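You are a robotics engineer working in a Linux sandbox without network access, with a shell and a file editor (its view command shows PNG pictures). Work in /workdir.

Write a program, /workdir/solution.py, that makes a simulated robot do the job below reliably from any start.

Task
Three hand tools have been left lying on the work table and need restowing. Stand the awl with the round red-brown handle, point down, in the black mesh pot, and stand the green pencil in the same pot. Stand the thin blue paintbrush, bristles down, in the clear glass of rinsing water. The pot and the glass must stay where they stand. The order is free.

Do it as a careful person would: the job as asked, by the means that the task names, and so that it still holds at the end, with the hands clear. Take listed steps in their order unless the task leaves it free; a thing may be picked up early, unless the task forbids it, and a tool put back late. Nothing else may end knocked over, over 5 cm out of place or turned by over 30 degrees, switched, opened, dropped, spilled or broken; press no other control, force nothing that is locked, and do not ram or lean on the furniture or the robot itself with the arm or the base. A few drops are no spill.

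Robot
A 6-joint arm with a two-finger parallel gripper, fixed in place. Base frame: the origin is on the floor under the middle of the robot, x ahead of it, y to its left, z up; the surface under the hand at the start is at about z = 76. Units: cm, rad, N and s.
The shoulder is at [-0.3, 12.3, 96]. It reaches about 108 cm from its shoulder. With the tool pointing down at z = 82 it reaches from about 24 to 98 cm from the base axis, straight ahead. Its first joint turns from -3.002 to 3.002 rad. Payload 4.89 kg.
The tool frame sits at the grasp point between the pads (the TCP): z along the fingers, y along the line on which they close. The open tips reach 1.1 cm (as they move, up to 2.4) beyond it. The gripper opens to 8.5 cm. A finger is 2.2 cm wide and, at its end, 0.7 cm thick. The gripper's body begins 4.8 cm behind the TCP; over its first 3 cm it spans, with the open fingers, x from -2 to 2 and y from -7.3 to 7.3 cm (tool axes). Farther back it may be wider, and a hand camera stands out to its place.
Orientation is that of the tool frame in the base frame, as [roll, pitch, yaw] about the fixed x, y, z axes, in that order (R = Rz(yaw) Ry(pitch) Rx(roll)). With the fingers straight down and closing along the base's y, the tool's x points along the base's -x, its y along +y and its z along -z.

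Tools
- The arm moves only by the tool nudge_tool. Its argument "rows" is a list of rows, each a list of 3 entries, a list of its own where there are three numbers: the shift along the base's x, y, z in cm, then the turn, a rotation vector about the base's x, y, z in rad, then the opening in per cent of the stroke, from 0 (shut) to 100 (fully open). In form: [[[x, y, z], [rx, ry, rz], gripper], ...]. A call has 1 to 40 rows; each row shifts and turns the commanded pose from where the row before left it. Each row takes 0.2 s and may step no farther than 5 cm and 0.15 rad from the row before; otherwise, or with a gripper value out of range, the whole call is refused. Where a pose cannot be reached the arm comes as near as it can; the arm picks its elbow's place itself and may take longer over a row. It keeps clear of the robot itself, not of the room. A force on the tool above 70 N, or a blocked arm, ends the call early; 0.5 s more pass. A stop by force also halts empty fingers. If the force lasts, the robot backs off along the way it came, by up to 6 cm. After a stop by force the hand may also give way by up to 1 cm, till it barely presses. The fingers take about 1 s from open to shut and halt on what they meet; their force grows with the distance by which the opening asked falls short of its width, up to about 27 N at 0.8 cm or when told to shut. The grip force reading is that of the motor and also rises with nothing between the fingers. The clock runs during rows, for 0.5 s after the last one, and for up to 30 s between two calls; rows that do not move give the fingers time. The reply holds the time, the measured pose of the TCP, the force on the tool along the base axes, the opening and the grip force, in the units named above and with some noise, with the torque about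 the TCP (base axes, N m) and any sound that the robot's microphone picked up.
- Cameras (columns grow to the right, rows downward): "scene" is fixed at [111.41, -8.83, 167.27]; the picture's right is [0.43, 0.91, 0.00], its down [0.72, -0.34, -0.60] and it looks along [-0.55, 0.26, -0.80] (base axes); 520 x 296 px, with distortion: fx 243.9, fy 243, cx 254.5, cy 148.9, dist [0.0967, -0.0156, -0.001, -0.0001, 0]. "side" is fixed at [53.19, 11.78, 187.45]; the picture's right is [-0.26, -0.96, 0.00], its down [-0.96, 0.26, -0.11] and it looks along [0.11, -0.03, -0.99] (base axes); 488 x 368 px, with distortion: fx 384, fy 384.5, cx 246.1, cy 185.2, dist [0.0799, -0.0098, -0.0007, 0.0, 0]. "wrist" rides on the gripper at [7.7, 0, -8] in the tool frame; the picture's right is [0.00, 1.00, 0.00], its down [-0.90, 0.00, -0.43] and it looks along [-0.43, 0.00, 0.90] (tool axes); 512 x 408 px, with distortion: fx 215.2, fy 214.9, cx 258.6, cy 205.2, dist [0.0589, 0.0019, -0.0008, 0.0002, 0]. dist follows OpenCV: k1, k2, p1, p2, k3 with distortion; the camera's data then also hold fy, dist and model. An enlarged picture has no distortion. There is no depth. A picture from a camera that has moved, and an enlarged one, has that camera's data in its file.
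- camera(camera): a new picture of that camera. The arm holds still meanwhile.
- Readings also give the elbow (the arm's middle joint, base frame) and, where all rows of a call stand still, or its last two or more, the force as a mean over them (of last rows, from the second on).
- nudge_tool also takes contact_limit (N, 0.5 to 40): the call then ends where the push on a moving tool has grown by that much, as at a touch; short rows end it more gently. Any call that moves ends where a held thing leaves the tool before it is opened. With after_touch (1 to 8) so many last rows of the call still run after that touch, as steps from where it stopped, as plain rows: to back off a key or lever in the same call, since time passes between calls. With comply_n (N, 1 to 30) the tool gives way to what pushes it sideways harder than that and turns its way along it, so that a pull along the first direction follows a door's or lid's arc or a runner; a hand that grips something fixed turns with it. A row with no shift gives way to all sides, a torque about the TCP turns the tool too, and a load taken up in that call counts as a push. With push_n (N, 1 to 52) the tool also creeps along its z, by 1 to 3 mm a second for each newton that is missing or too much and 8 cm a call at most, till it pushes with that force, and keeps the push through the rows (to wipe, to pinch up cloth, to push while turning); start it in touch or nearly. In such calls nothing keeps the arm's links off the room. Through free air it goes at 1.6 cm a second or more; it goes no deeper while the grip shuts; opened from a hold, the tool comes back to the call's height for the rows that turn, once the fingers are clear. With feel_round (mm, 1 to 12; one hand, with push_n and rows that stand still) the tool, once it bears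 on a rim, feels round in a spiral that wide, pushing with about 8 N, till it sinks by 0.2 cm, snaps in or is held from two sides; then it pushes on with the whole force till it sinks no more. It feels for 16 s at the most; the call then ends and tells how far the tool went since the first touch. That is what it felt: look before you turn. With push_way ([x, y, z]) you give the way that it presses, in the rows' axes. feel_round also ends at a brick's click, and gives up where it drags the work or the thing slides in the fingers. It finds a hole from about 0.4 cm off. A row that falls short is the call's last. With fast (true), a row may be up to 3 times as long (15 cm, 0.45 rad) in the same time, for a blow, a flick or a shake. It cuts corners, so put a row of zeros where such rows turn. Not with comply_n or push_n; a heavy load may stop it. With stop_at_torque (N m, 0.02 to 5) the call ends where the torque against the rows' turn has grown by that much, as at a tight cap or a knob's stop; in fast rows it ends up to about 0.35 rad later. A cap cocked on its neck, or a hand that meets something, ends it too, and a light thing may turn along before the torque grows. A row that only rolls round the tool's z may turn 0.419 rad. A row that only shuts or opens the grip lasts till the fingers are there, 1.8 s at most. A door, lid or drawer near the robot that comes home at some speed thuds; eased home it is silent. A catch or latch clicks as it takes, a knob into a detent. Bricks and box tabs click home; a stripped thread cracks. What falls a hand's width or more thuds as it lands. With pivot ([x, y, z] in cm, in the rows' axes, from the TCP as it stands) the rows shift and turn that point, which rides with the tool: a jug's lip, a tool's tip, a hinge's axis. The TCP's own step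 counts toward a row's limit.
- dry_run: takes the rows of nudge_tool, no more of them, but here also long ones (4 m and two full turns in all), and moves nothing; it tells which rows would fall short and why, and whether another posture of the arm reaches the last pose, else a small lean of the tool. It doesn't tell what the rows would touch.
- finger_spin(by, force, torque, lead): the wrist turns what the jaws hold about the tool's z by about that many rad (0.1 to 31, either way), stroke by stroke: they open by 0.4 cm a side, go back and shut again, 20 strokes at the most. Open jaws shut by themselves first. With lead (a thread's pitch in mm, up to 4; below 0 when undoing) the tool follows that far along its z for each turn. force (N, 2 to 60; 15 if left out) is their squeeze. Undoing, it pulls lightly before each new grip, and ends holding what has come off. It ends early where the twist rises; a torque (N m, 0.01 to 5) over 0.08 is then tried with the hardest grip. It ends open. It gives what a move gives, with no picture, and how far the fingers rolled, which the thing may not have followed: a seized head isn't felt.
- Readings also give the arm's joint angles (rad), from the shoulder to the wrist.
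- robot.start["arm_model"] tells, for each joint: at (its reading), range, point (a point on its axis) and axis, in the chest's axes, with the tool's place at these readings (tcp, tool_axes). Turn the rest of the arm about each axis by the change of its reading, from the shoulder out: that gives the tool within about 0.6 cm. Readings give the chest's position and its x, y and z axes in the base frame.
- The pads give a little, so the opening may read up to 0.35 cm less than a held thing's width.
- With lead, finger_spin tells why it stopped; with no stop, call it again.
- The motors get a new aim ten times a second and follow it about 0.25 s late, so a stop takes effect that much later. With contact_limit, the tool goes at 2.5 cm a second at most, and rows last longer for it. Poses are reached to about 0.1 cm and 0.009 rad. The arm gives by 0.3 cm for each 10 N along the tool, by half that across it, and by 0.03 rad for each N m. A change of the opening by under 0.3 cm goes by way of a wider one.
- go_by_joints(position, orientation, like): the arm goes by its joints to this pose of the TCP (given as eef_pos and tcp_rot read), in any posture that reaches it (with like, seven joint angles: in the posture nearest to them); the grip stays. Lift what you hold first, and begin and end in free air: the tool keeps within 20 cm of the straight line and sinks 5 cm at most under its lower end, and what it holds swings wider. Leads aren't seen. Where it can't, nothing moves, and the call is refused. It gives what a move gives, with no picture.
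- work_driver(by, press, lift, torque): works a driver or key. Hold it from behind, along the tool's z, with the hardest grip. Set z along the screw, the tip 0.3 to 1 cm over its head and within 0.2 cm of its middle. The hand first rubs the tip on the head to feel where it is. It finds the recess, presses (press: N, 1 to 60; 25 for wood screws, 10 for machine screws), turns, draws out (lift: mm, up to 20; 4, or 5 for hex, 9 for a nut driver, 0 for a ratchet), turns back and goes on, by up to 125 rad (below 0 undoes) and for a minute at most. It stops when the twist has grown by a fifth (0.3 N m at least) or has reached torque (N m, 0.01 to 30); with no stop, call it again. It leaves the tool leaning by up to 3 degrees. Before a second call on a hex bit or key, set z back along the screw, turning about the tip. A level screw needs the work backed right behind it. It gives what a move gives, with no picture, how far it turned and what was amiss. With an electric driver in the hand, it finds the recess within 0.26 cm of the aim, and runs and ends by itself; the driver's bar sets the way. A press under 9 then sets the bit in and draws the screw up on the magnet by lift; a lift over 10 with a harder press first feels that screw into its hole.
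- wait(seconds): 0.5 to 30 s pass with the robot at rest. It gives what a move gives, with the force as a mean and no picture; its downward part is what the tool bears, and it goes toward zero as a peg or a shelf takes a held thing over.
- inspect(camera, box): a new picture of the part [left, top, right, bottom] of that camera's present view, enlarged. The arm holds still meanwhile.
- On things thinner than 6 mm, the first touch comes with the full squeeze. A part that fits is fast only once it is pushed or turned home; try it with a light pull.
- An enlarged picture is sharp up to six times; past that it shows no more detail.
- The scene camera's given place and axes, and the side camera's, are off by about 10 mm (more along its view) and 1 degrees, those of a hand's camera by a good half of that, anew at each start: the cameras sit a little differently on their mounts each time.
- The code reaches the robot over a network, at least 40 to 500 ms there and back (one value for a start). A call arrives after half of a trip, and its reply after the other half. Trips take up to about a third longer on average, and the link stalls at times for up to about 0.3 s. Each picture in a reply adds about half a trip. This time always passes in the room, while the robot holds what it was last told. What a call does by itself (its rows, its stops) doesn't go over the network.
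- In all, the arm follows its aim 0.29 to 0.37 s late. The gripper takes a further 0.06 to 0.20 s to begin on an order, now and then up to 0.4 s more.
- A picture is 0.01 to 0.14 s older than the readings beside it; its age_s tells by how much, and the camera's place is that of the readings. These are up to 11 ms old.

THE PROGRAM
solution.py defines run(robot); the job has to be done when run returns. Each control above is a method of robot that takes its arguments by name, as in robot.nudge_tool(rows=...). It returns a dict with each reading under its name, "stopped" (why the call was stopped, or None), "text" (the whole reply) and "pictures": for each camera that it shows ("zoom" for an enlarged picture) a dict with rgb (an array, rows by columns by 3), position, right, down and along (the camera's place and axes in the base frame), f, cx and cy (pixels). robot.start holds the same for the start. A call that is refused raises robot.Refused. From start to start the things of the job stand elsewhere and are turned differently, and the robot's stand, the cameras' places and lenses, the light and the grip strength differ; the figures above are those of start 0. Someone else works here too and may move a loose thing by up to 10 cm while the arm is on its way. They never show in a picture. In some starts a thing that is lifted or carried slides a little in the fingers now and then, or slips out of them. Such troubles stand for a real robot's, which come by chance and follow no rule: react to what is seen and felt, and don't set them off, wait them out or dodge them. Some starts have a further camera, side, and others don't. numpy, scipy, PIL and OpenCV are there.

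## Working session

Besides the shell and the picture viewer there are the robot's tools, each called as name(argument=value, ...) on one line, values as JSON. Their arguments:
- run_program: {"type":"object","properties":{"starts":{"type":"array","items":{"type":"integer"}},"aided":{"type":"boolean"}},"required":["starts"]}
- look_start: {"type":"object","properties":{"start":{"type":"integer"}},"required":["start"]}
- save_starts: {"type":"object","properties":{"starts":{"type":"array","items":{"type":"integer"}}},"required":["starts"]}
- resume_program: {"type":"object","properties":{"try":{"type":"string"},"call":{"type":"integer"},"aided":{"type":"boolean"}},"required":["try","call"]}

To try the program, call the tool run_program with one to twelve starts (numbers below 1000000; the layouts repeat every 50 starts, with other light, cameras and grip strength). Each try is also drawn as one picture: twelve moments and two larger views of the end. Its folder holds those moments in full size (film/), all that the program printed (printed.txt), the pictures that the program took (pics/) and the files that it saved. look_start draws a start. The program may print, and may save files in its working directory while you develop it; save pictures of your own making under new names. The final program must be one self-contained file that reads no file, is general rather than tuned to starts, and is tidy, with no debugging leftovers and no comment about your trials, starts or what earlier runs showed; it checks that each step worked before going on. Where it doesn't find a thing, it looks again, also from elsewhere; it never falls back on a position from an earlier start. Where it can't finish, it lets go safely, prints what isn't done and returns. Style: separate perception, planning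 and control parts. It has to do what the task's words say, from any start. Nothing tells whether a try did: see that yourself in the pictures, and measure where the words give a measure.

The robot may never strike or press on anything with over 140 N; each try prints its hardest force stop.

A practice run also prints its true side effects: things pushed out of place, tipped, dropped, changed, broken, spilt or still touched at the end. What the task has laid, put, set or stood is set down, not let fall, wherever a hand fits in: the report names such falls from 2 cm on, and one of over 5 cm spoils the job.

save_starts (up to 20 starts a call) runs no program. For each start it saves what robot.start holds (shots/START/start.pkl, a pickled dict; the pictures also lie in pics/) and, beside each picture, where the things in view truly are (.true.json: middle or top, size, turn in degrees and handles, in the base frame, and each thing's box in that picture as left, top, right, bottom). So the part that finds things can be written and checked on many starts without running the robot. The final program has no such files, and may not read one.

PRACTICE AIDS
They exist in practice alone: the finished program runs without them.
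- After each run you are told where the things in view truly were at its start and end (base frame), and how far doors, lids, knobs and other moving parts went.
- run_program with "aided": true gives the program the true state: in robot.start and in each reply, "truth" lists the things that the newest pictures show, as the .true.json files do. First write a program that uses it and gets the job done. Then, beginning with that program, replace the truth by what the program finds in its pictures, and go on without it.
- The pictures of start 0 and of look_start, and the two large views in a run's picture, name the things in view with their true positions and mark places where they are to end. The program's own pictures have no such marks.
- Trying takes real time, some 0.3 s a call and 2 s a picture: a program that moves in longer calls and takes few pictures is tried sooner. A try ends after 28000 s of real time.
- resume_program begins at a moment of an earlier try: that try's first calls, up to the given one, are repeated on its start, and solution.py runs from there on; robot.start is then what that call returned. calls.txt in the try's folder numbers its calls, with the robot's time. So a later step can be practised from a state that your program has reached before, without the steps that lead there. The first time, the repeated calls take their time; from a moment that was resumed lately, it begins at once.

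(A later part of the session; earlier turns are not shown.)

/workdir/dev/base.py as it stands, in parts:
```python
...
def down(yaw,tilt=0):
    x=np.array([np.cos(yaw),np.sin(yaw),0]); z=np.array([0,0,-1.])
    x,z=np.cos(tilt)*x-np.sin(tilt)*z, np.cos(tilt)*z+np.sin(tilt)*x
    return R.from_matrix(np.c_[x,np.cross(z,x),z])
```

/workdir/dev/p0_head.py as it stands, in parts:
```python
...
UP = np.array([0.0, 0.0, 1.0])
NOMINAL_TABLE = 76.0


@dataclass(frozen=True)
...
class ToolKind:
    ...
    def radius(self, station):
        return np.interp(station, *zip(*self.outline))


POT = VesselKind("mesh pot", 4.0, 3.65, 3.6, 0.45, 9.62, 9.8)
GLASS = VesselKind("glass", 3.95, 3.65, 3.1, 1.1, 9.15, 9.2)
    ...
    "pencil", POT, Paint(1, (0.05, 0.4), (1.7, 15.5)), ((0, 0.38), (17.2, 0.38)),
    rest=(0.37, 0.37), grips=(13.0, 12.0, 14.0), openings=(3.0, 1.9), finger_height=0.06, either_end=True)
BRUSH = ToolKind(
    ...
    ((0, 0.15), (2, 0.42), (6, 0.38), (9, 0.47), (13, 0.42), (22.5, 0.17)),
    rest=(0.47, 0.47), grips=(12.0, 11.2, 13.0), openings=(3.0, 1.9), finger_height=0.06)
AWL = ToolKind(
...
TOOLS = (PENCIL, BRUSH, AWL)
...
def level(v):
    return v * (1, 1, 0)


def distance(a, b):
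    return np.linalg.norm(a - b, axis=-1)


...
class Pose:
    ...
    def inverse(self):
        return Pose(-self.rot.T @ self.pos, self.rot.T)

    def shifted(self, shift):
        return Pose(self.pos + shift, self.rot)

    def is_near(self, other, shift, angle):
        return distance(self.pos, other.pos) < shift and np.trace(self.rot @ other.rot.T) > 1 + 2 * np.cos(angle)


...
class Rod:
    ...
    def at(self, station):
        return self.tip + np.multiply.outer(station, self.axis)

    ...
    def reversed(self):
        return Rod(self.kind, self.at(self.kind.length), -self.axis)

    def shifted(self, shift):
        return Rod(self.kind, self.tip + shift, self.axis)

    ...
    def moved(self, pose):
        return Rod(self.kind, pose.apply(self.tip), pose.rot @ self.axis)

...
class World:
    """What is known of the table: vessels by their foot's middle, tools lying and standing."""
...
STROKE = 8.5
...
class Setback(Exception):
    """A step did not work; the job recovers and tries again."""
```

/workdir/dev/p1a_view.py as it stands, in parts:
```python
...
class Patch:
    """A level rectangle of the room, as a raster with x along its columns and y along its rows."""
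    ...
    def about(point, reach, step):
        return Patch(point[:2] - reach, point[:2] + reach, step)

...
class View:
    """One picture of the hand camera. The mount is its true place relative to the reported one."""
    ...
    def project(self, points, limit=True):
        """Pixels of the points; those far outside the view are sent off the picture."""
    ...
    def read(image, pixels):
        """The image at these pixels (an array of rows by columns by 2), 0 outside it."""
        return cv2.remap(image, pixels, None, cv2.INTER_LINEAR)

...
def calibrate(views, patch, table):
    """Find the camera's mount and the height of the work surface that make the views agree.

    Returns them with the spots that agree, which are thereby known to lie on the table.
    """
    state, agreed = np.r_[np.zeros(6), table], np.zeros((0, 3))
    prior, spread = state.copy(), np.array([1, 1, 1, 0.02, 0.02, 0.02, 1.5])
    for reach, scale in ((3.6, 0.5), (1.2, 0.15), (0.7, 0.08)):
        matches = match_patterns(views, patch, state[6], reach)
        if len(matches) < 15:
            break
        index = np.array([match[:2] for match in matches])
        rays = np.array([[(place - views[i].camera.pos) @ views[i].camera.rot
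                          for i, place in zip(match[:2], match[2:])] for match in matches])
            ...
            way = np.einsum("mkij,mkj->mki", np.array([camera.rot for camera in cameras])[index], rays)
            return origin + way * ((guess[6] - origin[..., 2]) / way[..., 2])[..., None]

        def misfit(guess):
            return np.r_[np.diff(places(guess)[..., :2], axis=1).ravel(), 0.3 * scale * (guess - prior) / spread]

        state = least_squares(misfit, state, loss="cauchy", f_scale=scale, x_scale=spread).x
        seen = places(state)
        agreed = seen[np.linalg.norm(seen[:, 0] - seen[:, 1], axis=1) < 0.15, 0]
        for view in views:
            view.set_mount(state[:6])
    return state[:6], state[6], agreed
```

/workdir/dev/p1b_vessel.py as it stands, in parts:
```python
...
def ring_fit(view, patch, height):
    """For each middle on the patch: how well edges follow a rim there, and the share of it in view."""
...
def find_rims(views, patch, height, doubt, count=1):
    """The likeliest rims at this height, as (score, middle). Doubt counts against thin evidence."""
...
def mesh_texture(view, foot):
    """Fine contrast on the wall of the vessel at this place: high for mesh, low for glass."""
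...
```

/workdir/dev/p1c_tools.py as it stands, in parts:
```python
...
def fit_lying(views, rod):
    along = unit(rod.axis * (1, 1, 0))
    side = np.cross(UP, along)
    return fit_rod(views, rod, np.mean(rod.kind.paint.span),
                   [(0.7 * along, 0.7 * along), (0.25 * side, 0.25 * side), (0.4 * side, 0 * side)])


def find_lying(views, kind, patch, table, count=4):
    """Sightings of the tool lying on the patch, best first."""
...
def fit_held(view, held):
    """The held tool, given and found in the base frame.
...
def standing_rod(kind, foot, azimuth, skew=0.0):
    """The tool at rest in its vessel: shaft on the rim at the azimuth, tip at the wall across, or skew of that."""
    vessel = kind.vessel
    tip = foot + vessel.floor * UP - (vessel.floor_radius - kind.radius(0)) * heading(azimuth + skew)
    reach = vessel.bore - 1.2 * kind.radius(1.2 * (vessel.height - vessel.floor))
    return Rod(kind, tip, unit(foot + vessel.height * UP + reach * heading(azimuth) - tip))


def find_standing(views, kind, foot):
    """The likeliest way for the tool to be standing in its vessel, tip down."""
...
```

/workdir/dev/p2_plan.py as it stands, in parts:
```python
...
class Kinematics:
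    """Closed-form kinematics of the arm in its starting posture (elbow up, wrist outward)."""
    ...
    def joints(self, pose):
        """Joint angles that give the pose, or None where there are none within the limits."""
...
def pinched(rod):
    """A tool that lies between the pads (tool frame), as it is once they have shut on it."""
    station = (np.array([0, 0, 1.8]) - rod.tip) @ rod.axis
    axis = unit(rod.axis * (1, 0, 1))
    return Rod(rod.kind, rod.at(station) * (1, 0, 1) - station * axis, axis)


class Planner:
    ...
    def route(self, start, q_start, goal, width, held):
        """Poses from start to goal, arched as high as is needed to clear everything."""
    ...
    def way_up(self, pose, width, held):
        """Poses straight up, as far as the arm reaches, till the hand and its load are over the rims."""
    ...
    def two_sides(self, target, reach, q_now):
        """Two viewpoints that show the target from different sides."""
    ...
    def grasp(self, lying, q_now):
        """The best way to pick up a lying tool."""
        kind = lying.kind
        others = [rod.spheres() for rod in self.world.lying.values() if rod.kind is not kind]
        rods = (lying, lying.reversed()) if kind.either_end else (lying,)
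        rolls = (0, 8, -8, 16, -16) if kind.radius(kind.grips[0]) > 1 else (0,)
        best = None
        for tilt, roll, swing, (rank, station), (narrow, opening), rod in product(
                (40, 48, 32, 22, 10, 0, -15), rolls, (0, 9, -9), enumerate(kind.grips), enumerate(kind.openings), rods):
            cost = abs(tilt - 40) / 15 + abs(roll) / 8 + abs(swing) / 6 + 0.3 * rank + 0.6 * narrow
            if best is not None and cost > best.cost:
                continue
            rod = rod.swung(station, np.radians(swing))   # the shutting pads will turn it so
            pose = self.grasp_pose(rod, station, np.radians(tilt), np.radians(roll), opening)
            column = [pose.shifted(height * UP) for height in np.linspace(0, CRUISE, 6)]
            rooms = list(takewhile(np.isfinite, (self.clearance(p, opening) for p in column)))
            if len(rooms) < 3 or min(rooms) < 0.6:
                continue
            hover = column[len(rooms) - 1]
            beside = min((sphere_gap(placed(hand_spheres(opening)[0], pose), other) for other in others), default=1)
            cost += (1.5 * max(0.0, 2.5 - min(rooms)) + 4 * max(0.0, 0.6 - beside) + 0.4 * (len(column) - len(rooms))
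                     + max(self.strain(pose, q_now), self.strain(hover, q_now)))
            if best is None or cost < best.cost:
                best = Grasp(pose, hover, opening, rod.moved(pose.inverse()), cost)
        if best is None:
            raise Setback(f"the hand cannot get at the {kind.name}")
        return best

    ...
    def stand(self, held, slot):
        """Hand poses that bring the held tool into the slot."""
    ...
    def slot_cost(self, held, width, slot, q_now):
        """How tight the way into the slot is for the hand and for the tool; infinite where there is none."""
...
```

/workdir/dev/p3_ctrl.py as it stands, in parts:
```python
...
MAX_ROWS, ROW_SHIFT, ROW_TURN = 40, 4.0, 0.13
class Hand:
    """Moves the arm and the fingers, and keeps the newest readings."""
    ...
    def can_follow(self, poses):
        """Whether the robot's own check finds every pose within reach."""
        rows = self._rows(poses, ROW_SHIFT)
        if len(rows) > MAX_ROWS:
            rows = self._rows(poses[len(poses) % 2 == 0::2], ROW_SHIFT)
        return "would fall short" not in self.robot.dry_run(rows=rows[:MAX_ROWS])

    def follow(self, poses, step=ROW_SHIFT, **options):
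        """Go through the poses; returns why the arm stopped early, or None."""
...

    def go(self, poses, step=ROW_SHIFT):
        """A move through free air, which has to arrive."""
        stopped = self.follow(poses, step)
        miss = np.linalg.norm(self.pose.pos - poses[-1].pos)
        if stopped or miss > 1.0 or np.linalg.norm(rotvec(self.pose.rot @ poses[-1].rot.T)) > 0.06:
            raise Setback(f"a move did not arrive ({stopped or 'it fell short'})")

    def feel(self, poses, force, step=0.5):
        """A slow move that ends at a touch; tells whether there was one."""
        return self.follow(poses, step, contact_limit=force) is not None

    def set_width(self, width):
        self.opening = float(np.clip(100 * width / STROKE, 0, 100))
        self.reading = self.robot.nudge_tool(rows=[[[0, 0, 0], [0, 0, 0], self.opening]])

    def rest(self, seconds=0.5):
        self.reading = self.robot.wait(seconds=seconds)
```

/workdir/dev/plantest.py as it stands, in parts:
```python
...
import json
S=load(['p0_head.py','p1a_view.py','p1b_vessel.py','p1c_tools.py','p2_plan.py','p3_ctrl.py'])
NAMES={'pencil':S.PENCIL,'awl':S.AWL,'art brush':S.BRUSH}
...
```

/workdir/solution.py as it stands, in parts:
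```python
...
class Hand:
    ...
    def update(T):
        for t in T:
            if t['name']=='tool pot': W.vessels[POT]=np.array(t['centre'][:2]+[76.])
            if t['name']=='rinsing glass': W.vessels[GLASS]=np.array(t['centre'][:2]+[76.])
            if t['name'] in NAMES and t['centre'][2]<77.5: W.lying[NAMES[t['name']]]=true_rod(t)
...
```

```bash
cd /workdir/dev; sed -i 's/grips=(13.0, 12.0, 14.0)/grips=(13.3, 14.2, 12.8)/; s/grips=(12.0, 11.2, 13.0)/grips=(12.0, 13.2, 11.4, 15.0, 17.5)/' p0_head.py; sed -i 's/(40, 48, 32, 22, 10, 0, -15)/(40, 48, 32, 22, 10, 0)/' p2_plan.py
python - <<'EOF'
s=open('p1b_vessel.py').read()
s=s.rstrip('\n')+'''


def rims_about(views, world, kind):
    """Places near its last one where the vessel may stand, as (score, foot), best first."""
    rims = find_rims(views, Patch.about(world.vessels[kind], 17, 0.12), world.table + kind.rim, 0.15 * len(views), 3)
    others = [foot for other, foot in world.vessels.items() if other is not kind]
    feet = [(score, middle - kind.rim * UP) for score, middle in rims]
    return [(score, foot) for score, foot in feet if all(distance(foot, other) > 6 for other in others)]


def rim_in_view(view, world, kind):
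    """The share of the vessel's rim that the view should show well."""
    patch = Patch.about(world.vessels[kind], 5.5, 0.25)
    share = ring_fit(view, patch, world.table + kind.rim)[1]
    return share[share.shape[0] // 2, share.shape[1] // 2]


def confirm_vessel(view, world, kind):
    """The vessel's foot if this view shows it where it was, else None."""
    last = world.vessels[kind]
    score, middle = find_rims([view], Patch.about(last, 5.5, 0.1), world.table + kind.rim, 0.15)[0]
    rival = max((score for score, _ in rims_about([view], world, kind)), default=0)
    foot = middle - kind.rim * UP
    return foot if score > max(0.25, rival - 0.08) and distance(foot, last) < 1.0 else None


'''
open('p1b_vessel.py','w').write(s)

s=open('p3_ctrl.py').read()
a=s.index('    def go(self'); b=s.index('    def set_width')
s=s[:a]+'''    def go(self, poses, step=ROW_SHIFT):
        """A move through free air, which has to arrive."""
        stopped = self.follow(poses, step)
        if not stopped and not self.pose.is_near(poses[-1], 0.5, 0.03):
            stopped = self.follow(poses[-1:], step)
        if stopped or not self.pose.is_near(poses[-1], 1.0, 0.06):
            raise Setback(f"a move did not arrive ({stopped or 'it fell short'})")

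    def feel(self, poses, force=3.0, step=2.0):
        """A slow move that ends at a touch; tells whether it ended early."""
        return self.follow(poses, step, contact_limit=force) is not None

'''+s[b:]
s=s.rstrip('\n')+'''


class Eyes:
    """Takes pictures with the hand camera."""

    def __init__(self, robot, hand):
        self.robot, self.hand, self.mount = robot, hand, np.zeros(6)

    def _view(self, picture):
        return View(picture, self.hand.pose, self.hand.width, self.mount)

    def look(self):
        return self._view(self.robot.camera(camera="wrist")["pictures"]["wrist"])

    def enlarge(self, view, point, reach):
        """A picture of what lies within this reach of a point of the present view."""
        half = reach * view.focal[0] / distance(point, view.camera.pos)
        box = np.clip(view.project(point[None]) + [[-half], [half]], 0, view.rgb.shape[1::-1])
        return self._view(self.robot.inspect(camera="wrist", box=box.astype(int).ravel().tolist())["pictures"]["zoom"])


'''
open('p3_ctrl.py','w').write(s)
EOF
cat > p4_job.py <<'EOF'
# ======================================================================================
# The job
# ======================================================================================

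GROUND = Patch(np.array([10.0, -60.0]), np.array([120.0, 75.0]), 0.18)   # all that the arm can reach of the table
RIM_SEEN, MESH_TEXTURE = 0.33, 0.05
TOOL_SEEN, TOOL_STANDING, TOOL_HELD = 0.17, 0.12, 0.08
MAX_SETBACKS, MAX_TOURS, MAX_CHECKS = 10, 5, 4


class Job:
    def __init__(self, robot):
        self.robot, self.world = robot, World()
        self.hand = Hand(robot)
        self.eyes = Eyes(robot, self.hand)
        self.planner = Planner(Kinematics(robot.start), self.world)
        self.tours = 0
        self.calibrated = False
        self.leads = {kind: [] for kind in TOOLS}   # places at which to look for a tool that is not in sight
        self.doubted = set()                        # vessels that were not seen where they had been
        self.setbacks = dict.fromkeys(TOOLS, 0)
        self.held = None                            # the tool in the hand, in the tool frame
        self.grasp = self.slot = None

    def run(self):
        try:
            for _ in range(MAX_CHECKS):
                while self.tools_to_do():
                    self.attempt(self.stow, self.tools_to_do()[0])
                if self.attempt(self.check_all) and not self.tools_to_do():
                    break
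        finally:
            self.attempt(self.put_back)
            self.attempt(self.rise)
        for kind in TOOLS:
            print(f"{'Done' if kind in self.world.standing else 'NOT DONE'}: the {kind.name} in the {kind.vessel.name}")

    def tools_to_do(self):
        """The tool in the hand comes first, and one that keeps giving trouble comes last."""
        kinds = [kind for kind in TOOLS if kind not in self.world.standing and self.setbacks[kind] < MAX_SETBACKS]
        return sorted(kinds, key=lambda kind: (self.held is None or self.held.kind is not kind,
                                               self.setbacks[kind] // 3))

    def attempt(self, step, *kinds):
        """Do a step; after a setback, get the hand out of the way. Tells whether the step worked."""
        try:
            step(*kinds)
            return True
        except (Setback, self.robot.Refused) as trouble:
            print(f"Setback: {trouble}")
            for kind in kinds:
                self.setbacks[kind] += 1
        if step != self.recover:
            self.attempt(self.recover)
        return False

    def stow(self, kind):
        if self.held is not None and self.held.kind is not kind:
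            self.put_back()
        if kind.vessel not in self.world.vessels:
            self.survey()
        for vessel in sorted(self.doubted, key=lambda vessel: vessel.name):
            self.check_vessel(vessel)
        if kind.vessel not in self.world.vessels:
            raise Setback(f"the {kind.vessel.name} was not found")
        if self.held is None and kind not in self.world.lying and kind not in self.world.standing:
            self.search(kind)
        if kind in self.world.standing:
            return
        if self.held is None:
            self.pick_up(kind)
        self.stand_up()
        self.check_vessel(kind.vessel)
        if kind not in self.world.standing:
            raise Setback(f"the {kind.name} is not seen standing in the {kind.vessel.name}")

    # ---- moving

    def travel(self, goal):
        try:
            poses = self.planner.route(self.hand.pose, self.hand.joints, goal, self.hand.width, self.held)
            if not self.hand.can_follow(poses):
                raise Setback("the arm cannot follow a move")
            self.hand.go(poses)
        except Setback:
            if self.held is None or self.grips(self.held.kind):
                self.planner.shunned.append(goal)
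            raise

    def rise(self):
        poses = self.planner.way_up(self.hand.pose, self.hand.width, self.held)
        if poses:
            self.hand.feel(poses, force=8)

    def grips(self, kind):
        """Whether the gap between the fingers is that of this tool."""
        widths = 2 * kind.radius(np.array(kind.grips))
        return 0.55 * widths.min() < self.hand.width < widths.max() + 0.3

    def recover(self):
        self.hand.rest(1.0)
        if self.held is not None and not self.grips(self.held.kind):
            kind, fallen_from = self.held.kind, self.held.moved(self.hand.pose).middle
            print(f"The {kind.name} has left the fingers")
            self.leads[kind] = [level(fallen_from) + self.world.table * UP]
            if distance(level(fallen_from), level(self.world.vessels.get(kind.vessel, np.inf))) < 12:
                self.doubted.add(kind.vessel)
            self.held = None
            self.hand.set_width(self.hand.width + 2)
            self.hand.feel([self.hand.pose.shifted(UP - 4 * self.hand.pose.rot[:, 2])], force=8)
        self.rise()

    # ---- finding things

    def look_from(self, poses):
        """Views from those of the poses that the arm gets to."""
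        if self.held is None and self.hand.width < STROKE - 0.5:
            self.hand.set_width(STROKE)
        views = []
        for pose in poses:
            if self.attempt(self.travel_to(pose)):
                views.append(self.eyes.look())
        if len(views) < 2:
            raise Setback("the arm did not get to its viewpoints")
        return views

    def travel_to(self, pose):
        return lambda: self.travel(pose)

    def look_round(self, target, reach):
        return self.look_from(self.planner.two_sides(target, reach, self.hand.joints))

    def survey(self):
        """Look over the whole table for whatever is missing."""
        if self.tours == MAX_TOURS:
            raise Setback("the table has been searched in vain")
        self.tours += 1
        views = self.look_from(self.planner.survey(self.hand.joints, self.tours - 1))
        if not self.calibrated:
            mount, surface, agreed = calibrate(views, GROUND, self.world.table + MAT)
            if agreed < 60:
                raise Setback("the views of the table do not agree")
            self.eyes.mount, self.world.table, self.calibrated = mount, surface - MAT, True
        for kind in TOOLS:
            if kind not in self.world.lying and kind not in self.world.standing:
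                sightings = find_lying(views, kind, GROUND, self.world.table)
                self.leads[kind] = [seen.rod.middle for seen in sightings if seen.score > 0][:3]
                if sightings and sightings[0].score > TOOL_SEEN and (self.held is None or self.held.kind is not kind):
                    self.world.lying[kind] = sightings[0].rod
        if len(self.world.vessels) < 2:
            for score, middle in find_rims(views, GROUND, self.world.table + (POT.rim + GLASS.rim) / 2, 1.0, 5):
                known = any(distance(level(middle), level(foot)) < 6 for foot in self.world.vessels.values())
                if len(self.world.vessels) < 2 and not known:
                    self.attempt(lambda: self.identify_vessel(middle))

    def identify_vessel(self, middle):
        """Look closely at what may be a rim, and tell mesh from glass."""
        views = self.look_round(middle - 3 * UP, 30)
        score, middle = find_rims(views, Patch.about(middle, 8, 0.1), middle[2], 0.3)[0]
        if score < RIM_SEEN:
            return
        foot = level(middle) + self.world.table * UP
        texture = mesh_texture(self.eyes.enlarge(views[-1], foot + 6 * UP, 7), foot)
        kind = POT if texture > MESH_TEXTURE else GLASS
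        if kind not in self.world.vessels:
            self.world.vessels[kind] = foot
            self.take_stock(views, kind)

    def check_vessel(self, vessel):
        """Look from two sides where the vessel is and what stands in it."""
        if vessel in self.world.vessels:
            self.take_stock(self.look_round(self.world.vessels[vessel] + 9 * UP, 33), vessel)
        self.doubted.discard(vessel)

    def take_stock(self, views, vessel):
        score, foot = max(rims_about(views, self.world, vessel), key=lambda rim: rim[0], default=(0, None))
        if score < RIM_SEEN:
            del self.world.vessels[vessel]
        else:
            self.world.vessels[vessel] = foot
        for kind in TOOLS:
            if kind.vessel is not vessel or (self.held is not None and self.held.kind is kind):
                continue
            seen = find_standing(views, kind, foot) if vessel in self.world.vessels else None
            if seen is not None and seen.score > TOOL_STANDING:
                self.world.standing[kind] = seen.rod
                self.world.lying.pop(kind, None)
            elif kind in self.world.standing:
                self.leads[kind] = [level(self.world.standing.pop(kind).middle) + self.world.table * UP]

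    def check_all(self):
        for vessel in (GLASS, POT):
            self.check_vessel(vessel)

    def search(self, kind):
        """Find a tool that is not in sight: near where it may be, else all over the table."""
        if not self.leads[kind]:
            self.survey()
        while self.leads[kind] and kind not in self.world.lying:
            lead = self.leads[kind].pop(0)
            sightings = find_lying(self.look_round(lead, 38), kind, Patch.about(lead, 28, 0.15), self.world.table)
            if sightings and sightings[0].score > TOOL_SEEN:
                self.world.lying[kind] = sightings[0].rod
        if kind not in self.world.lying:
            self.doubted.add(kind.vessel)
            raise Setback(f"the {kind.name} was not found")

    def watch_vessels(self, view, vessels):
        """Make sure that those of the vessels that are in view stand where they stood."""
        for vessel in vessels:
            if vessel in self.world.vessels and rim_in_view(view, self.world, vessel) > 0.6:
                foot = confirm_vessel(view, self.world, vessel)
                if foot is None:
                    self.doubted.add(vessel)
                    self.planner.shunned.append(view.hand)
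                    raise Setback(f"the {vessel.name} is not seen where it stood")

    # ---- picking up

    def lose_sight_of(self, kind, why):
        self.leads[kind] = [self.world.lying.pop(kind).middle]
        raise Setback(f"the {kind.name} {why}")

    def hover_over(self, kind):
        """Go over the tool till a look from there bears out the planned grasp."""
        grasp = self.planner.grasp(self.world.lying[kind], self.hand.joints)
        for _ in range(4):
            if abs(self.hand.width - grasp.opening) > 0.3:
                self.hand.set_width(grasp.opening)
            self.travel(grasp.hover)
            view = self.eyes.look()
            sightings = find_lying([view], kind, Patch.about(self.world.lying[kind].middle, 22, 0.15), self.world.table, 2)
            if not sightings or sightings[0].score < TOOL_SEEN:
                self.lose_sight_of(kind, "is not where it lay")
            self.world.lying[kind] = sightings[0].rod
            self.watch_vessels(view, (POT, GLASS))
            last, grasp = grasp, self.planner.grasp(sightings[0].rod, self.hand.joints)
            if grasp.hover.is_near(last.hover, 2.0, 0.12) and grasp.opening == last.opening:
                self.hand.go([grasp.hover])
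                return grasp
        raise Setback(f"the looks at the {kind.name} do not agree")

    def reach_down(self, kind, grasp):
        """Lower the open fingers round the tool; for a thin one, feel for the table."""
        blocked = self.hand.feel([grasp.pose.shifted(1.2 * UP)])
        if not blocked:
            thin = kind.finger_height < MAT
            touched = self.hand.feel([grasp.pose.shifted(-0.6 * thin * UP)], step=0.25)
            blocked = touched and self.hand.pose.pos[2] > grasp.pose.pos[2] + 0.55
            if touched:
                self.hand.go([self.hand.pose.shifted(0.08 * UP)])
        if blocked:
            self.planner.shunned.append(grasp.pose)
            self.doubted.update(self.world.vessels)
            raise Setback(f"the hand met something on its way down to the {kind.name}")

    def pick_up(self, kind):
        grasp = self.hover_over(kind)
        width = 2 * kind.radius(kind.grips[0])
        try:
            slot = self.planner.slot(grasp.held, width, self.planner.arm.joints(grasp.hover))
        except Setback:
            self.planner.shunned.append(grasp.pose)
            raise
        self.reach_down(kind, grasp)
        planned = self.world.lying[kind]
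        if planned.axis @ grasp.pose.rot[:, 0] > 0:
            planned = planned.reversed()
        seen = fit_lying([self.eyes.look()], planned)
        between = seen.rod.moved(self.hand.pose.inverse())
        held = pinched(between)
        aside = abs(between.at((np.array([0, 0, 1.8]) - between.tip) @ between.axis)[1])
        if seen.score < TOOL_SEEN or aside > (grasp.opening - width) / 2 or distance(held.tip, grasp.held.tip) > 1.2:
            self.lose_sight_of(kind, "is not between the fingers")
        self.hand.set_width(0)
        if not self.grips(kind):
            self.hand.set_width(grasp.opening)
            self.planner.shunned.append(grasp.pose)
            self.lose_sight_of(kind, "was missed")
        del self.world.lying[kind]
        self.held, self.grasp, self.slot = held, replace(grasp, pose=self.hand.pose), slot
        self.hand.go([grasp.hover], step=3.0)

    def put_back(self):
        """Lay the held tool down where it was picked up."""
        if self.held is None:
            return
        kind = self.held.kind
        self.travel(self.grasp.hover)
        self.hand.feel([self.grasp.pose.shifted(0.1 * UP)], force=8)
        self.leads[kind] = [self.held.moved(self.hand.pose).middle]
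        self.held = None
        self.hand.set_width(self.grasp.opening)
        self.rise()

    # ---- standing up

    def plan_stand(self):
        """Keep to the chosen slot while it is good, and choose another once it is not."""
        if self.planner.slot_cost(self.held, self.hand.width, self.slot, self.hand.joints) > 2.5:
            self.slot = self.planner.slot(self.held, self.hand.width, self.hand.joints)
        return self.planner.stand(self.held, self.slot)

    def require_grip(self):
        if not self.grips(self.held.kind):
            raise Setback(f"the {self.held.kind.name} is no longer held")

    def line_up(self):
        """Bring the tool to the vessel, and see how the two lie."""
        kind = self.held.kind
        self.require_grip()
        self.travel(self.plan_stand().view)
        view = self.eyes.look()
        seen = fit_held(view, self.held.moved(view.hand))
        if seen.score < TOOL_HELD:
            self.hand.rest()
            self.require_grip()
            self.put_back()
            raise Setback(f"the {kind.name} is not seen as it was gripped")
        self.held = pinched(seen.rod.moved(view.hand.inverse()))
        self.watch_vessels(view, (kind.vessel,))
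        return self.plan_stand()

    def stand_up(self):
        kind, hand = self.held.kind, self.hand
        way = self.line_up()
        self.travel(way.entry)
        if hand.feel([way.inside]):
            self.require_grip()
            self.doubted.add(kind.vessel)
            raise Setback(f"the {kind.name} met something at the mouth of the {kind.vessel.name}")
        self.watch_vessels(self.eyes.look(), (kind.vessel,))
        touched = hand.feel([way.down.shifted(1.2 * UP)]) or hand.feel([way.down.shifted(-1.2 * UP)], 2.5, 0.25)
        self.require_grip()
        short = hand.pose.pos[2] - way.down.pos[2]
        if not touched or short > 2.5:
            self.doubted.add(kind.vessel)
            self.planner.shunned.append(way.down)
            raise Setback(f"the {kind.name} did not meet the floor of the {kind.vessel.name}")
        self.held = self.held.shifted(-short * self.held.axis)
        way = self.planner.stand(self.held, self.slot)
        hand.feel(way.leaning, force=4)
        self.require_grip()
        self.world.standing[kind] = standing_rod(kind, self.world.vessels[kind.vessel], self.slot.azimuth)
        self.held = None
        self.doubted.add(kind.vessel)
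        hand.set_width(hand.width + 2)
        hand.rest()
        hand.go([way.away, way.away.shifted(3 * UP)], step=2.0)


def run(robot):
    Job(robot).run()
EOF
python - <<'EOF'
s=open('p1a_view.py').read()
s=s.replace("    Returns them with the spots that agree, which are thereby known to lie on the table.","    Returns them with the number of spots that agree.")
s=s.replace("np.zeros((0, 3))","0").replace("        agreed = seen[np.linalg.norm(seen[:, 0] - seen[:, 1], axis=1) < 0.15, 0]","        agreed = np.sum(distance(seen[:, 0], seen[:, 1]) < 0.15)")
open('p1a_view.py','w').write(s)
s=open('p0_head.py').read()
s=s.replace("NOMINAL_TABLE = 76.0\n","NOMINAL_TABLE = 76.0\nMAT = 0.27   # height over the table of the cutting mat and the cards on it\n")
open('p0_head.py','w').write(s)
EOF
cat > t_log.py <<'EOF'


import pickle as _pickle, sys as _sys, time as _time
_run = run
def run(robot):
    log = []; out = open('trace.txt', 'w')
    def pr(*a): print(f"[{state['t']:6.1f}]", *a, file=out, flush=True)
    state = {'t': 0.0, 'reading': robot.start}
    class Proxy:
        Refused = robot.Refused; start = robot.start
        def __getattr__(self, name):
            def call(**kw):
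                r = getattr(robot, name)(**kw)
                who = []; f = _sys._getframe(1)
                while f: who.append(f.f_code.co_name); f = f.f_back
                who = [w for w in who if w in Job.__dict__ and w not in ('attempt', 'run', 'stow', 'look_from', 'look_round')]
                if 'eef_pos' in r:
                    state['reading'] = r; state['t'] = r['time']
                    pr(name, who[:2], len(kw.get('rows', [])), r['eef_pos'], 'w', r['width'], 'f', r['contact_force'], (r['stopped'] or '')[:60], r.get('sound', ''))
                if r.get('pictures'):
                    log.append((who[-1] + ' ' + who[0] + (' zoom' if name == 'inspect' else ''), r, state['reading'])); pr('PICTURE', len(log) - 1, log[-1][0])
                return r
            return call
    g = globals()
    def wrap(name, show):
        f = g[name]
        def h(*a, **k):
            t = _time.process_time(); r = f(*a, **k); pr('   ', name, show(r, *a), f'cpu {_time.process_time() - t:.2f}'); return r
        g[name] = h
    sg = lambda s: f"{s.rod.kind.name} score {s.score:.2f} mid {s.rod.middle.round(1)} axis {s.rod.axis.round(2)}"
    wrap('find_lying', lambda r, *a: [sg(s) for s in r[:2]])
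    wrap('find_standing', lambda r, *a: sg(r))
    wrap('fit_held', lambda r, v, h: sg(r) + f" tip moved {(r.rod.tip - h.tip).round(2)}")
    wrap('find_rims', lambda r, *a: [(round(s, 2), m.round(2).tolist()) for s, m in r[:3]])
    wrap('mesh_texture', lambda r, *a: round(r, 3))
    wrap('rim_in_view', lambda r, *a: round(float(r), 2))
    wrap('calibrate', lambda r, *a: (r[0].round(3), round(r[1], 2), r[2]))
    import builtins
    g['print'] = lambda *a, **k: builtins.print(*a, **k) if k else (pr('>>>', *a), builtins.print(*a))
    job = Job(Proxy())
    try:
        job.run()
    finally:
        _pickle.dump(log, open('log.pkl', 'wb')); _pickle.dump((job.eyes.mount, job.world.table), open('mount.pkl', 'wb'))
EOF
cat > build.sh <<'EOF'
cd /workdir/dev; cat p0_head.py p1a_view.py p1b_vessel.py p1c_tools.py p2_plan.py p3_ctrl.py p4_job.py $@ > ../solution.py; cd ..; python -c "import solution" && (python -m pyflakes solution.py 2>/dev/null; wc -l solution.py)
EOF
sh build.sh t_log.py; python plantest.py 2 | tail -3
```

```text
1430 solution.py
2.7900590896606445
```

run_program(starts=[2])

```text
start 2: the program ran to its end; ended at 244 s after 143 calls; force stops 0; side effects: none; picture: runs/010_start2/film.png
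truly, at the start (base frame, cm): awl middle [83.8, 24.5, 77.1], turned -60.0 degrees; tool pot middle [38.5, 18.4, 80.9], turned -86.0 degrees; art brush middle [53.5, -1.3, 76.5], turned -49.0 degrees; rinsing glass middle [74.2, -5.2, 80.6], turned -109.0 degrees; pencil middle [62.6, 5.3, 76.4], turned -173.0 degrees; blank board middle [42.1, 52.0, 76.1], turned 47.0 degrees; thread roll middle [65.7, 54.8, 78.3], turned -33.0 degrees
truly, at the end (base frame, cm): awl middle [38.5, 19.2, 83.3], turned -85.0 degrees; tool pot middle [38.6, 18.3, 80.9], turned -86.0 degrees; art brush middle [77.5, -3.4, 86.1], turned -151.0 degrees; rinsing glass middle [74.2, -5.2, 80.6], turned -109.0 degrees; pencil middle [37.4, 17.1, 83.6], turned -120.0 degrees
Done: the pencil in the mesh pot
Done: the paintbrush in the glass
Done: the awl in the mesh pot
```

View /workdir/runs/010_start2/film.png

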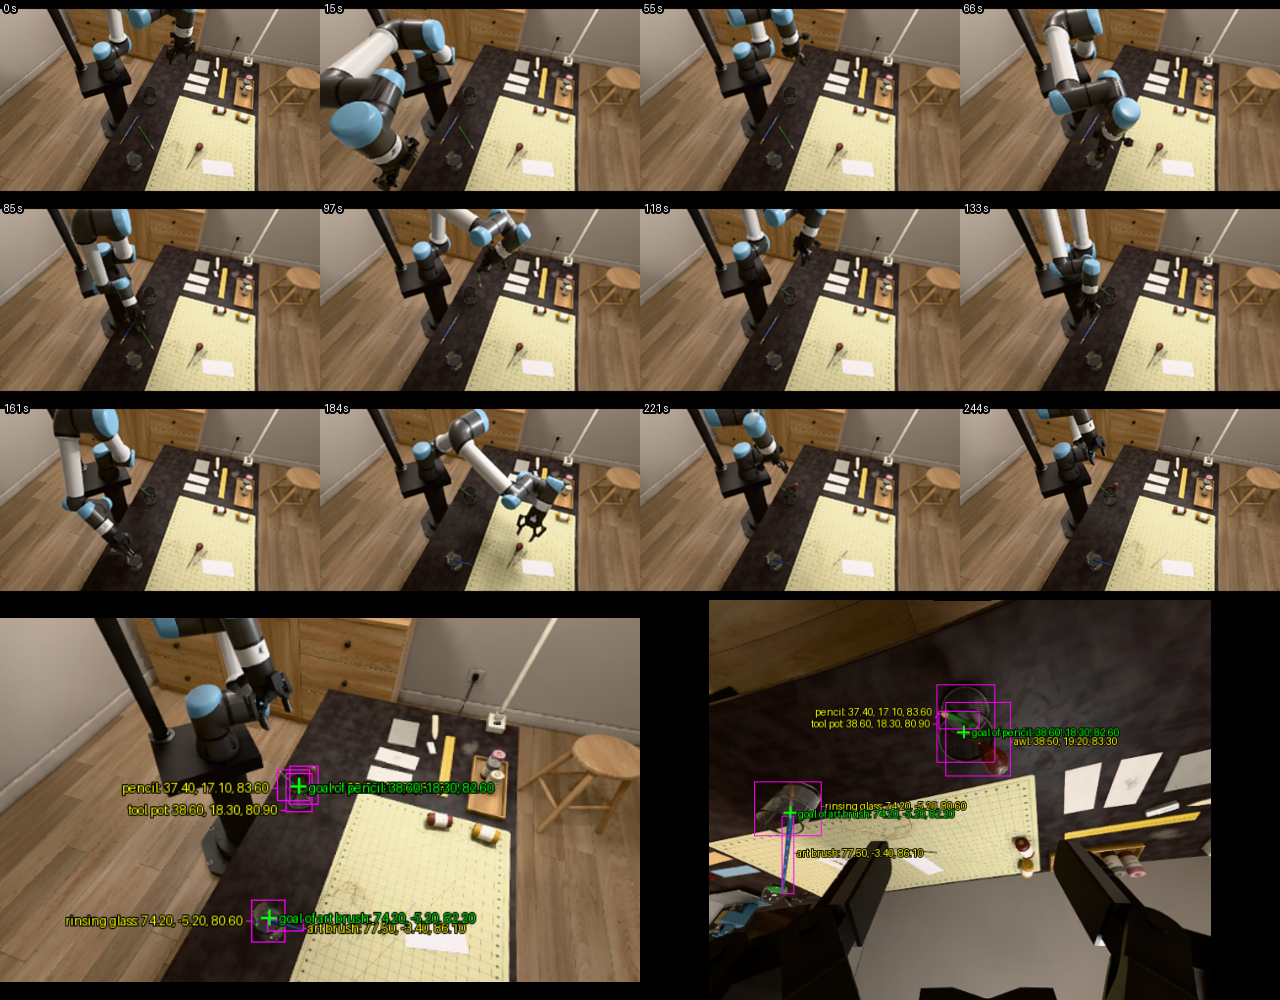

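```bash
cd /workdir; grep -v -E "survey|travel'|PICTURE" runs/010_start2/trace.txt | cut -c1-190
```

```text
[  30.0]     calibrate (array([-0.509,  0.307,  0.643, -0.001,  0.006,  0.005]), np.float64(76.21), np.int64(1860)) cpu 8.24
[  30.0]     find_lying ['pencil score 0.59 mid [62.2  5.3 76.3] axis [-0.99 -0.13  0.  ]', 'pencil score 0.49 mid [63.2  5.4 76.3] axis [0.99 0.12 0.  ]'] cpu 4.46
[  30.0]     find_lying ['paintbrush score 0.59 mid [53.4 -1.2 76.4] axis [-0.65  0.76  0.  ]', 'paintbrush score 0.52 mid [54.3 -2.2 76.4] axis [-0.65  0.76  0.  ]'] cpu 5.34
[  30.0]     find_lying ['awl score 0.41 mid [83.7 24.5 77. ] axis [-0.5   0.86  0.11]', 'awl score 0.06 mid [60.1 56.9 77. ] axis [ 0.73 -0.67  0.11]'] cpu 3.90
[  30.0]     find_rims [(0.52, [38.44, 18.48, 85.33]), (0.35, [74.19, -5.26, 85.33]), (0.23, [57.04, 72.5, 85.33])] cpu 2.56
[  60.5]     find_rims [(0.61, [38.45, 18.31, 85.33])] cpu 0.06
[  60.5]     mesh_texture 0.166 cpu 0.02
[  60.5]     find_rims [(0.65, [38.44, 18.42, 85.56]), (0.25, [54.91, 8.76, 85.56]), (0.2, [23.31, 22.93, 85.56])] cpu 0.12
[  60.5]     find_standing pencil score -0.25 mid [40.6 19.  83.8] axis [ 0.44 -0.26  0.86] cpu 0.37
[  60.5]     find_standing awl score -0.04 mid [40.4 17.6 83.5] axis [ 0.32 -0.43  0.84] cpu 0.35
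[  69.8]     find_rims [(0.46, [74.22, -5.14, 85.33])] cpu 0.06
[  69.8]     mesh_texture 0.014 cpu 0.02
[  69.8]     find_rims [(0.5, [74.24, -5.3, 85.09]), (0.2, [66.71, 1.35, 85.09]), (0.18, [57.28, 0.75, 85.09])] cpu 0.11
[  69.8]     find_standing paintbrush score -0.21 mid [71.7 -2.7 86.5] axis [-0.16  0.48  0.86] cpu 0.44
[  72.5] nudge_tool ['hover_over', 'pick_up'] 1 [70.65, -2.21, 103.94] w 2.99 f [0.1, 0.8, 0.5]  
[  77.9]     find_lying ['pencil score 0.52 mid [62.3  5.3 76.3] axis [-0.99 -0.13  0.  ]', 'pencil score 0.43 mid [63.3  5.4 76.3] axis [0.99 0.12 0.  ]'] cpu 0.47
[  77.9]     rim_in_view 0.0 cpu 0.01
[  77.9]     rim_in_view 1.0 cpu 0.01
[  77.9]     find_rims [(0.49, [74.3, -5.22, 85.09])] cpu 0.02
[  77.9]     find_rims [(0.49, [74.32, -5.27, 85.09]), (0.31, [61.3, 8.62, 85.09]), (0.31, [57.3, -13.7, 85.09])] cpu 0.05
[  79.6] nudge_tool ['hover_over', 'pick_up'] 1 [56.91, 4.63, 90.62] w 2.99 f [0.1, -0.3, -0.4]  
[  85.1] nudge_tool ['reach_down', 'pick_up'] 6 [56.67, 4.63, 79.66] w 2.99 f [0.9, -0.1, -0.9]  
[  87.0] nudge_tool ['reach_down', 'pick_up'] 7 [56.88, 4.62, 78.52] w 2.99 f [-0.6, -0.4, 0.8] stopped in row 7: the force on the tool changed by as much a 
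[  88.0] nudge_tool ['reach_down', 'pick_up'] 1 [56.88, 4.62, 78.52] w 2.99 f [0.6, 0.0, 0.3]  
[  89.9] nudge_tool ['pick_up'] 1 [56.88, 4.6, 78.57] w 0.77 f [1.0, -0.3, 1.6]  
[  91.5] nudge_tool ['pick_up'] 4 [56.65, 4.41, 90.73] w 0.77 f [0.0, 0.8, 0.3]  
[  96.8]     fit_held pencil score 0.35 mid [41.5 23.2 98.9] axis [-0.09 -0.15  0.98] tip moved [ 0.15  0.06 -0.7 ] cpu 0.05
[  96.8]     rim_in_view 1.0 cpu 0.01
[  96.8]     find_rims [(0.48, [38.43, 18.37, 85.56])] cpu 0.02
[  96.8]     find_rims [(0.49, [38.41, 18.35, 85.56]), (0.34, [30.78, 9.3, 85.56]), (0.3, [22.6, 25.25, 85.56])] cpu 0.06
[ 101.3] nudge_tool ['stand_up'] 3 [38.41, 18.24, 98.76] w 0.77 f [-0.3, 0.5, 0.3]  
[ 101.3]     rim_in_view 0.83 cpu 0.01
[ 101.3]     find_rims [(0.52, [38.41, 18.39, 85.56])] cpu 0.02
[ 101.3]     find_rims [(0.54, [38.35, 18.37, 85.56]), (0.38, [31.84, 12.4, 85.56]), (0.34, [24.02, 23.32, 85.56])] cpu 0.06
[ 105.0] nudge_tool ['stand_up'] 4 [39.53, 20.22, 92.62] w 0.77 f [0.3, -0.5, -0.5]  
[ 107.4] nudge_tool ['stand_up'] 10 [39.42, 20.12, 90.95] w 0.77 f [0.5, -0.5, 1.7] stopped in row 9: the force on the tool changed by as much a 
[ 110.3] nudge_tool ['stand_up'] 4 [37.08, 16.08, 90.21] w 0.77 f [-0.4, -0.4, -0.3]  
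[ 111.7] nudge_tool ['stand_up'] 1 [37.08, 16.08, 90.2] w 2.82 f [0.3, -0.4, 0.0]  
[ 112.7] wait ['stand_up'] 0 [37.08, 16.08, 90.21] w 2.82 f [-0.2, -0.6, 0.7]  
[ 114.7] nudge_tool ['stand_up'] 6 [38.0, 17.61, 100.17] w 2.82 f [0.2, 0.2, -0.6]  
[ 116.5] nudge_tool ['check_vessel'] 1 [38.0, 17.61, 100.17] w 8.51 f [-0.1, 0.3, -0.1]  
[ 122.4]     find_rims [(0.59, [38.46, 18.45, 85.56]), (0.2, [28.04, 15.58, 85.56]), (0.18, [43.12, 34.57, 85.56])] cpu 0.11
[ 122.4]     find_standing pencil score 0.54 mid [37.7 16.9 83.5] axis [-0.28 -0.52  0.81] cpu 0.37
[ 122.4]     find_standing awl score -0.02 mid [39.  17.5 83.4] axis [-0.13 -0.51  0.85] cpu 0.36
[ 125.7] nudge_tool ['hover_over', 'pick_up'] 1 [32.85, 19.37, 109.25] w 2.98 f [-0.5, 0.1, 0.4]  
[ 132.7]     find_lying ['paintbrush score 0.49 mid [53.4 -1.4 76.4] axis [-0.65  0.76  0.  ]', 'paintbrush score 0.42 mid [54.3 -2.3 76.4] axis [-0.65  0.76  0.  ]'] cpu 0.55
[ 132.7]     rim_in_view 0.0 cpu 0.01
[ 132.7]     rim_in_view 0.16 cpu 0.01
[ 134.9] nudge_tool ['hover_over', 'pick_up'] 1 [52.7, -0.58, 90.59] w 2.98 f [1.0, 0.3, -0.4]  
[ 140.7] nudge_tool ['reach_down', 'pick_up'] 6 [52.89, -0.63, 80.13] w 2.98 f [-0.1, 0.6, -1.1]  
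[ 142.9] nudge_tool ['reach_down', 'pick_up'] 9 [52.79, -0.55, 78.6] w 2.98 f [0.5, -0.4, 2.0] stopped in row 8: the force on the tool changed by as much a 
[ 143.9] nudge_tool ['reach_down', 'pick_up'] 1 [52.9, -0.5, 78.6] w 2.98 f [0.3, -0.3, 0.6]  
[ 145.6] nudge_tool ['pick_up'] 1 [52.91, -0.51, 78.7] w 0.75 f [0.6, 0.2, -0.4]  
[ 147.2] nudge_tool ['pick_up'] 4 [52.54, -0.73, 90.39] w 0.75 f [-0.2, -0.6, 0.1]  
[ 151.2]     fit_held paintbrush score 0.30 mid [ 71.6  -6.8 100.7] axis [0.34 0.19 0.92] tip moved [ 0.68  0.57 -0.42] cpu 0.05
[ 151.2]     rim_in_view 1.0 cpu 0.01
[ 151.2]     find_rims [(0.43, [74.23, -5.22, 85.09])] cpu 0.02
[ 151.2]     find_rims [(0.42, [74.25, -5.22, 85.09]), (0.31, [60.47, 5.53, 85.09]), (0.29, [91.14, 0.34, 85.09])] cpu 0.06
[ 155.8] nudge_tool ['stand_up'] 3 [74.05, -5.52, 96.07] w 0.75 f [0.7, 0.1, 0.0]  
[ 155.8]     rim_in_view 0.74 cpu 0.01
[ 155.8]     find_rims [(0.53, [74.45, -5.11, 85.09])] cpu 0.02
[ 155.8]     find_rims [(0.55, [74.45, -5.11, 85.09]), (0.35, [75.8, -12.24, 85.09]), (0.32, [78.52, 1.37, 85.09])] cpu 0.05
[ 158.9] nudge_tool ['stand_up'] 3 [72.44, -6.27, 90.83] w 0.75 f [0.8, 0.2, -0.7]  
[ 161.1] nudge_tool ['stand_up'] 9 [72.59, -6.2, 89.49] w 0.75 f [1.0, 0.0, 0.3] stopped in row 8: the force on the tool changed by as much a 
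[ 163.8] nudge_tool ['stand_up'] 4 [76.16, -4.16, 88.94] w 0.75 f [0.5, -0.2, -0.1]  
[ 165.2] nudge_tool ['stand_up'] 1 [76.16, -4.18, 88.87] w 2.76 f [1.0, 0.3, -0.1]  
[ 166.3] wait ['stand_up'] 0 [76.16, -4.18, 88.87] w 2.76 f [0.5, -0.1, -0.5]  
[ 168.2] nudge_tool ['stand_up'] 6 [73.84, -5.5, 98.09] w 2.76 f [0.8, 0.4, -0.1]  
[ 170.0] nudge_tool ['check_vessel'] 1 [73.84, -5.49, 98.1] w 8.5 f [0.4, 0.3, -1.0]  
[ 176.4]     find_rims [(0.43, [74.21, -5.3, 85.09]), (0.2, [90.45, 0.61, 85.09]), (0.18, [90.2, -6.55, 85.09])] cpu 0.12
[ 176.4]     find_standing paintbrush score 0.30 mid [77.4 -3.4 86.1] axis [0.52 0.29 0.8 ] cpu 0.49
[ 178.7] nudge_tool ['hover_over', 'pick_up'] 1 [70.26, -1.12, 109.12] w 5.45 f [-0.4, 0.5, 0.1]  
[ 184.4]     find_lying ['awl score 0.35 mid [83.8 24.4 77. ] axis [-0.5   0.86  0.11]', 'awl score -0.01 mid [72.4  9.1 77. ] axis [ 0.71 -0.69  0.11]'] cpu 0.68
[ 184.4]     rim_in_view 0.0 cpu 0.01
[ 184.4]     rim_in_view 0.0 cpu 0.01
[ 186.2] nudge_tool ['hover_over', 'pick_up'] 1 [80.55, 30.18, 91.2] w 5.45 f [0.1, 0.1, 0.6]  
[ 191.8] nudge_tool ['reach_down', 'pick_up'] 6 [80.33, 30.22, 80.31] w 5.45 f [0.3, 0.0, 0.2]  
[ 193.5] nudge_tool ['reach_down', 'pick_up'] 5 [80.61, 30.25, 79.34] w 5.45 f [-0.4, 0.4, -0.2]  
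[ 195.3] nudge_tool ['pick_up'] 1 [80.64, 30.18, 79.31] w 3.36 f [0.4, 0.3, 0.5]  
[ 196.8] nudge_tool ['pick_up'] 4 [80.51, 30.17, 91.15] w 3.36 f [-0.9, 0.1, -1.5]  
[ 200.7]     fit_held awl score 0.26 mid [41.  15.1 99.3] axis [-0.02  0.08  1.  ] tip moved [-0.6   1.17 -0.16] cpu 0.05
[ 200.7]     rim_in_view 1.0 cpu 0.01
[ 200.7]     find_rims [(0.54, [38.44, 18.37, 85.56])] cpu 0.02
[ 200.7]     find_rims [(0.55, [38.43, 18.37, 85.56]), (0.36, [22.11, 7.46, 85.56]), (0.31, [38.67, 35.35, 85.56])] cpu 0.06
[ 205.1] nudge_tool ['stand_up'] 3 [39.8, 19.64, 99.27] w 3.36 f [0.3, -0.7, -0.6]  
[ 205.1]     rim_in_view 1.0 cpu 0.01
[ 205.1]     find_rims [(0.53, [38.45, 18.34, 85.56])] cpu 0.02
[ 205.1]     find_rims [(0.53, [38.45, 18.35, 85.56]), (0.27, [48.29, 28.66, 85.56]), (0.26, [43.39, 34.23, 85.56])] cpu 0.05
[ 208.7] nudge_tool ['stand_up'] 4 [40.36, 18.12, 93.25] w 3.36 f [-0.6, 0.0, -0.1]  
[ 211.2] nudge_tool ['stand_up'] 11 [40.31, 17.99, 91.33] w 3.36 f [0.1, 0.8, 1.5] stopped in row 10: the force on the tool changed by as much  
[ 213.4] nudge_tool ['stand_up'] 4 [39.53, 21.34, 90.9] w 3.36 f [0.4, -0.6, -0.1]  
[ 214.8] nudge_tool ['stand_up'] 1 [39.52, 21.35, 90.9] w 5.39 f [0.9, 0.0, -0.1]  
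[ 215.9] wait ['stand_up'] 0 [39.52, 21.35, 90.89] w 5.39 f [0.3, 0.5, -1.2]  
[ 217.8] nudge_tool ['stand_up'] 6 [39.91, 19.48, 100.95] w 5.39 f [-0.7, 0.2, 0.2]  
[ 219.4] nudge_tool ['check_vessel'] 1 [39.92, 19.47, 100.96] w 8.51 f [0.9, -0.1, 0.0]  
[ 226.2]     find_rims [(0.49, [38.57, 18.18, 85.56]), (0.2, [31.61, 3.37, 85.56]), (0.19, [38.89, 7.88, 85.56])] cpu 0.12
[ 226.2]     find_standing pencil score 0.52 mid [37.4 17.3 83.5] axis [-0.3  -0.49  0.82] cpu 0.36
[ 226.2]     find_standing awl score 0.32 mid [38.4 19.1 83.3] axis [-0.05  0.55  0.84] cpu 0.36
[ 235.1]     find_rims [(0.37, [74.17, -5.26, 85.09]), (0.22, [60.1, -21.09, 85.09]), (0.18, [90.05, -9.97, 85.09])] cpu 0.11
[ 235.1]     find_standing paintbrush score 0.26 mid [77.4 -3.5 86.1] axis [0.54 0.3  0.79] cpu 0.46
[ 243.7]     find_rims [(0.48, [38.56, 18.22, 85.56]), (0.21, [32.28, 1.69, 85.56]), (0.2, [38.93, 7.82, 85.56])] cpu 0.11
[ 243.7]     find_standing pencil score 0.52 mid [37.4 17.4 83.5] axis [-0.29 -0.49  0.82] cpu 0.36
[ 243.7]     find_standing awl score 0.30 mid [38.4 19.  83.3] axis [-0.06  0.56  0.82] cpu 0.36
[ 243.7] >>> Done: the pencil in the mesh pot
[ 243.7] >>> Done: the paintbrush in the glass
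[ 243.7] >>> Done: the awl in the mesh pot
```

```bash
cd /workdir/dev; python - <<'EOF'
s=open('t_log.py').read()
s=s.replace("pr('PICTURE', len(log) - 1, log[-1][0])","pr('PICTURE', len(log) - 1, log[-1][0])\n                    for t in r.get('truth', []):\n                        if job.held is not None and t['name'].split()[-1] in job.held.kind.name: pr('    TRUTH held', t['name'], t['centre'], 'believed', job.held.moved(job.hand.pose).middle.round(2))\n                        if t['name'] in ('tool pot', 'rinsing glass') and t['centre'] != state.get(t['name']): pr('    TRUTH', t['name'], t['centre']); state[t['name']] = t['centre']")
s=s.replace("builtins.print(*a))","builtins.print(*a) if 'Done' not in str(a[0]) else None)")
open('t_log.py','w').write(s)
EOF
sh build.sh t_log.py
```

```text
1433 solution.py
```

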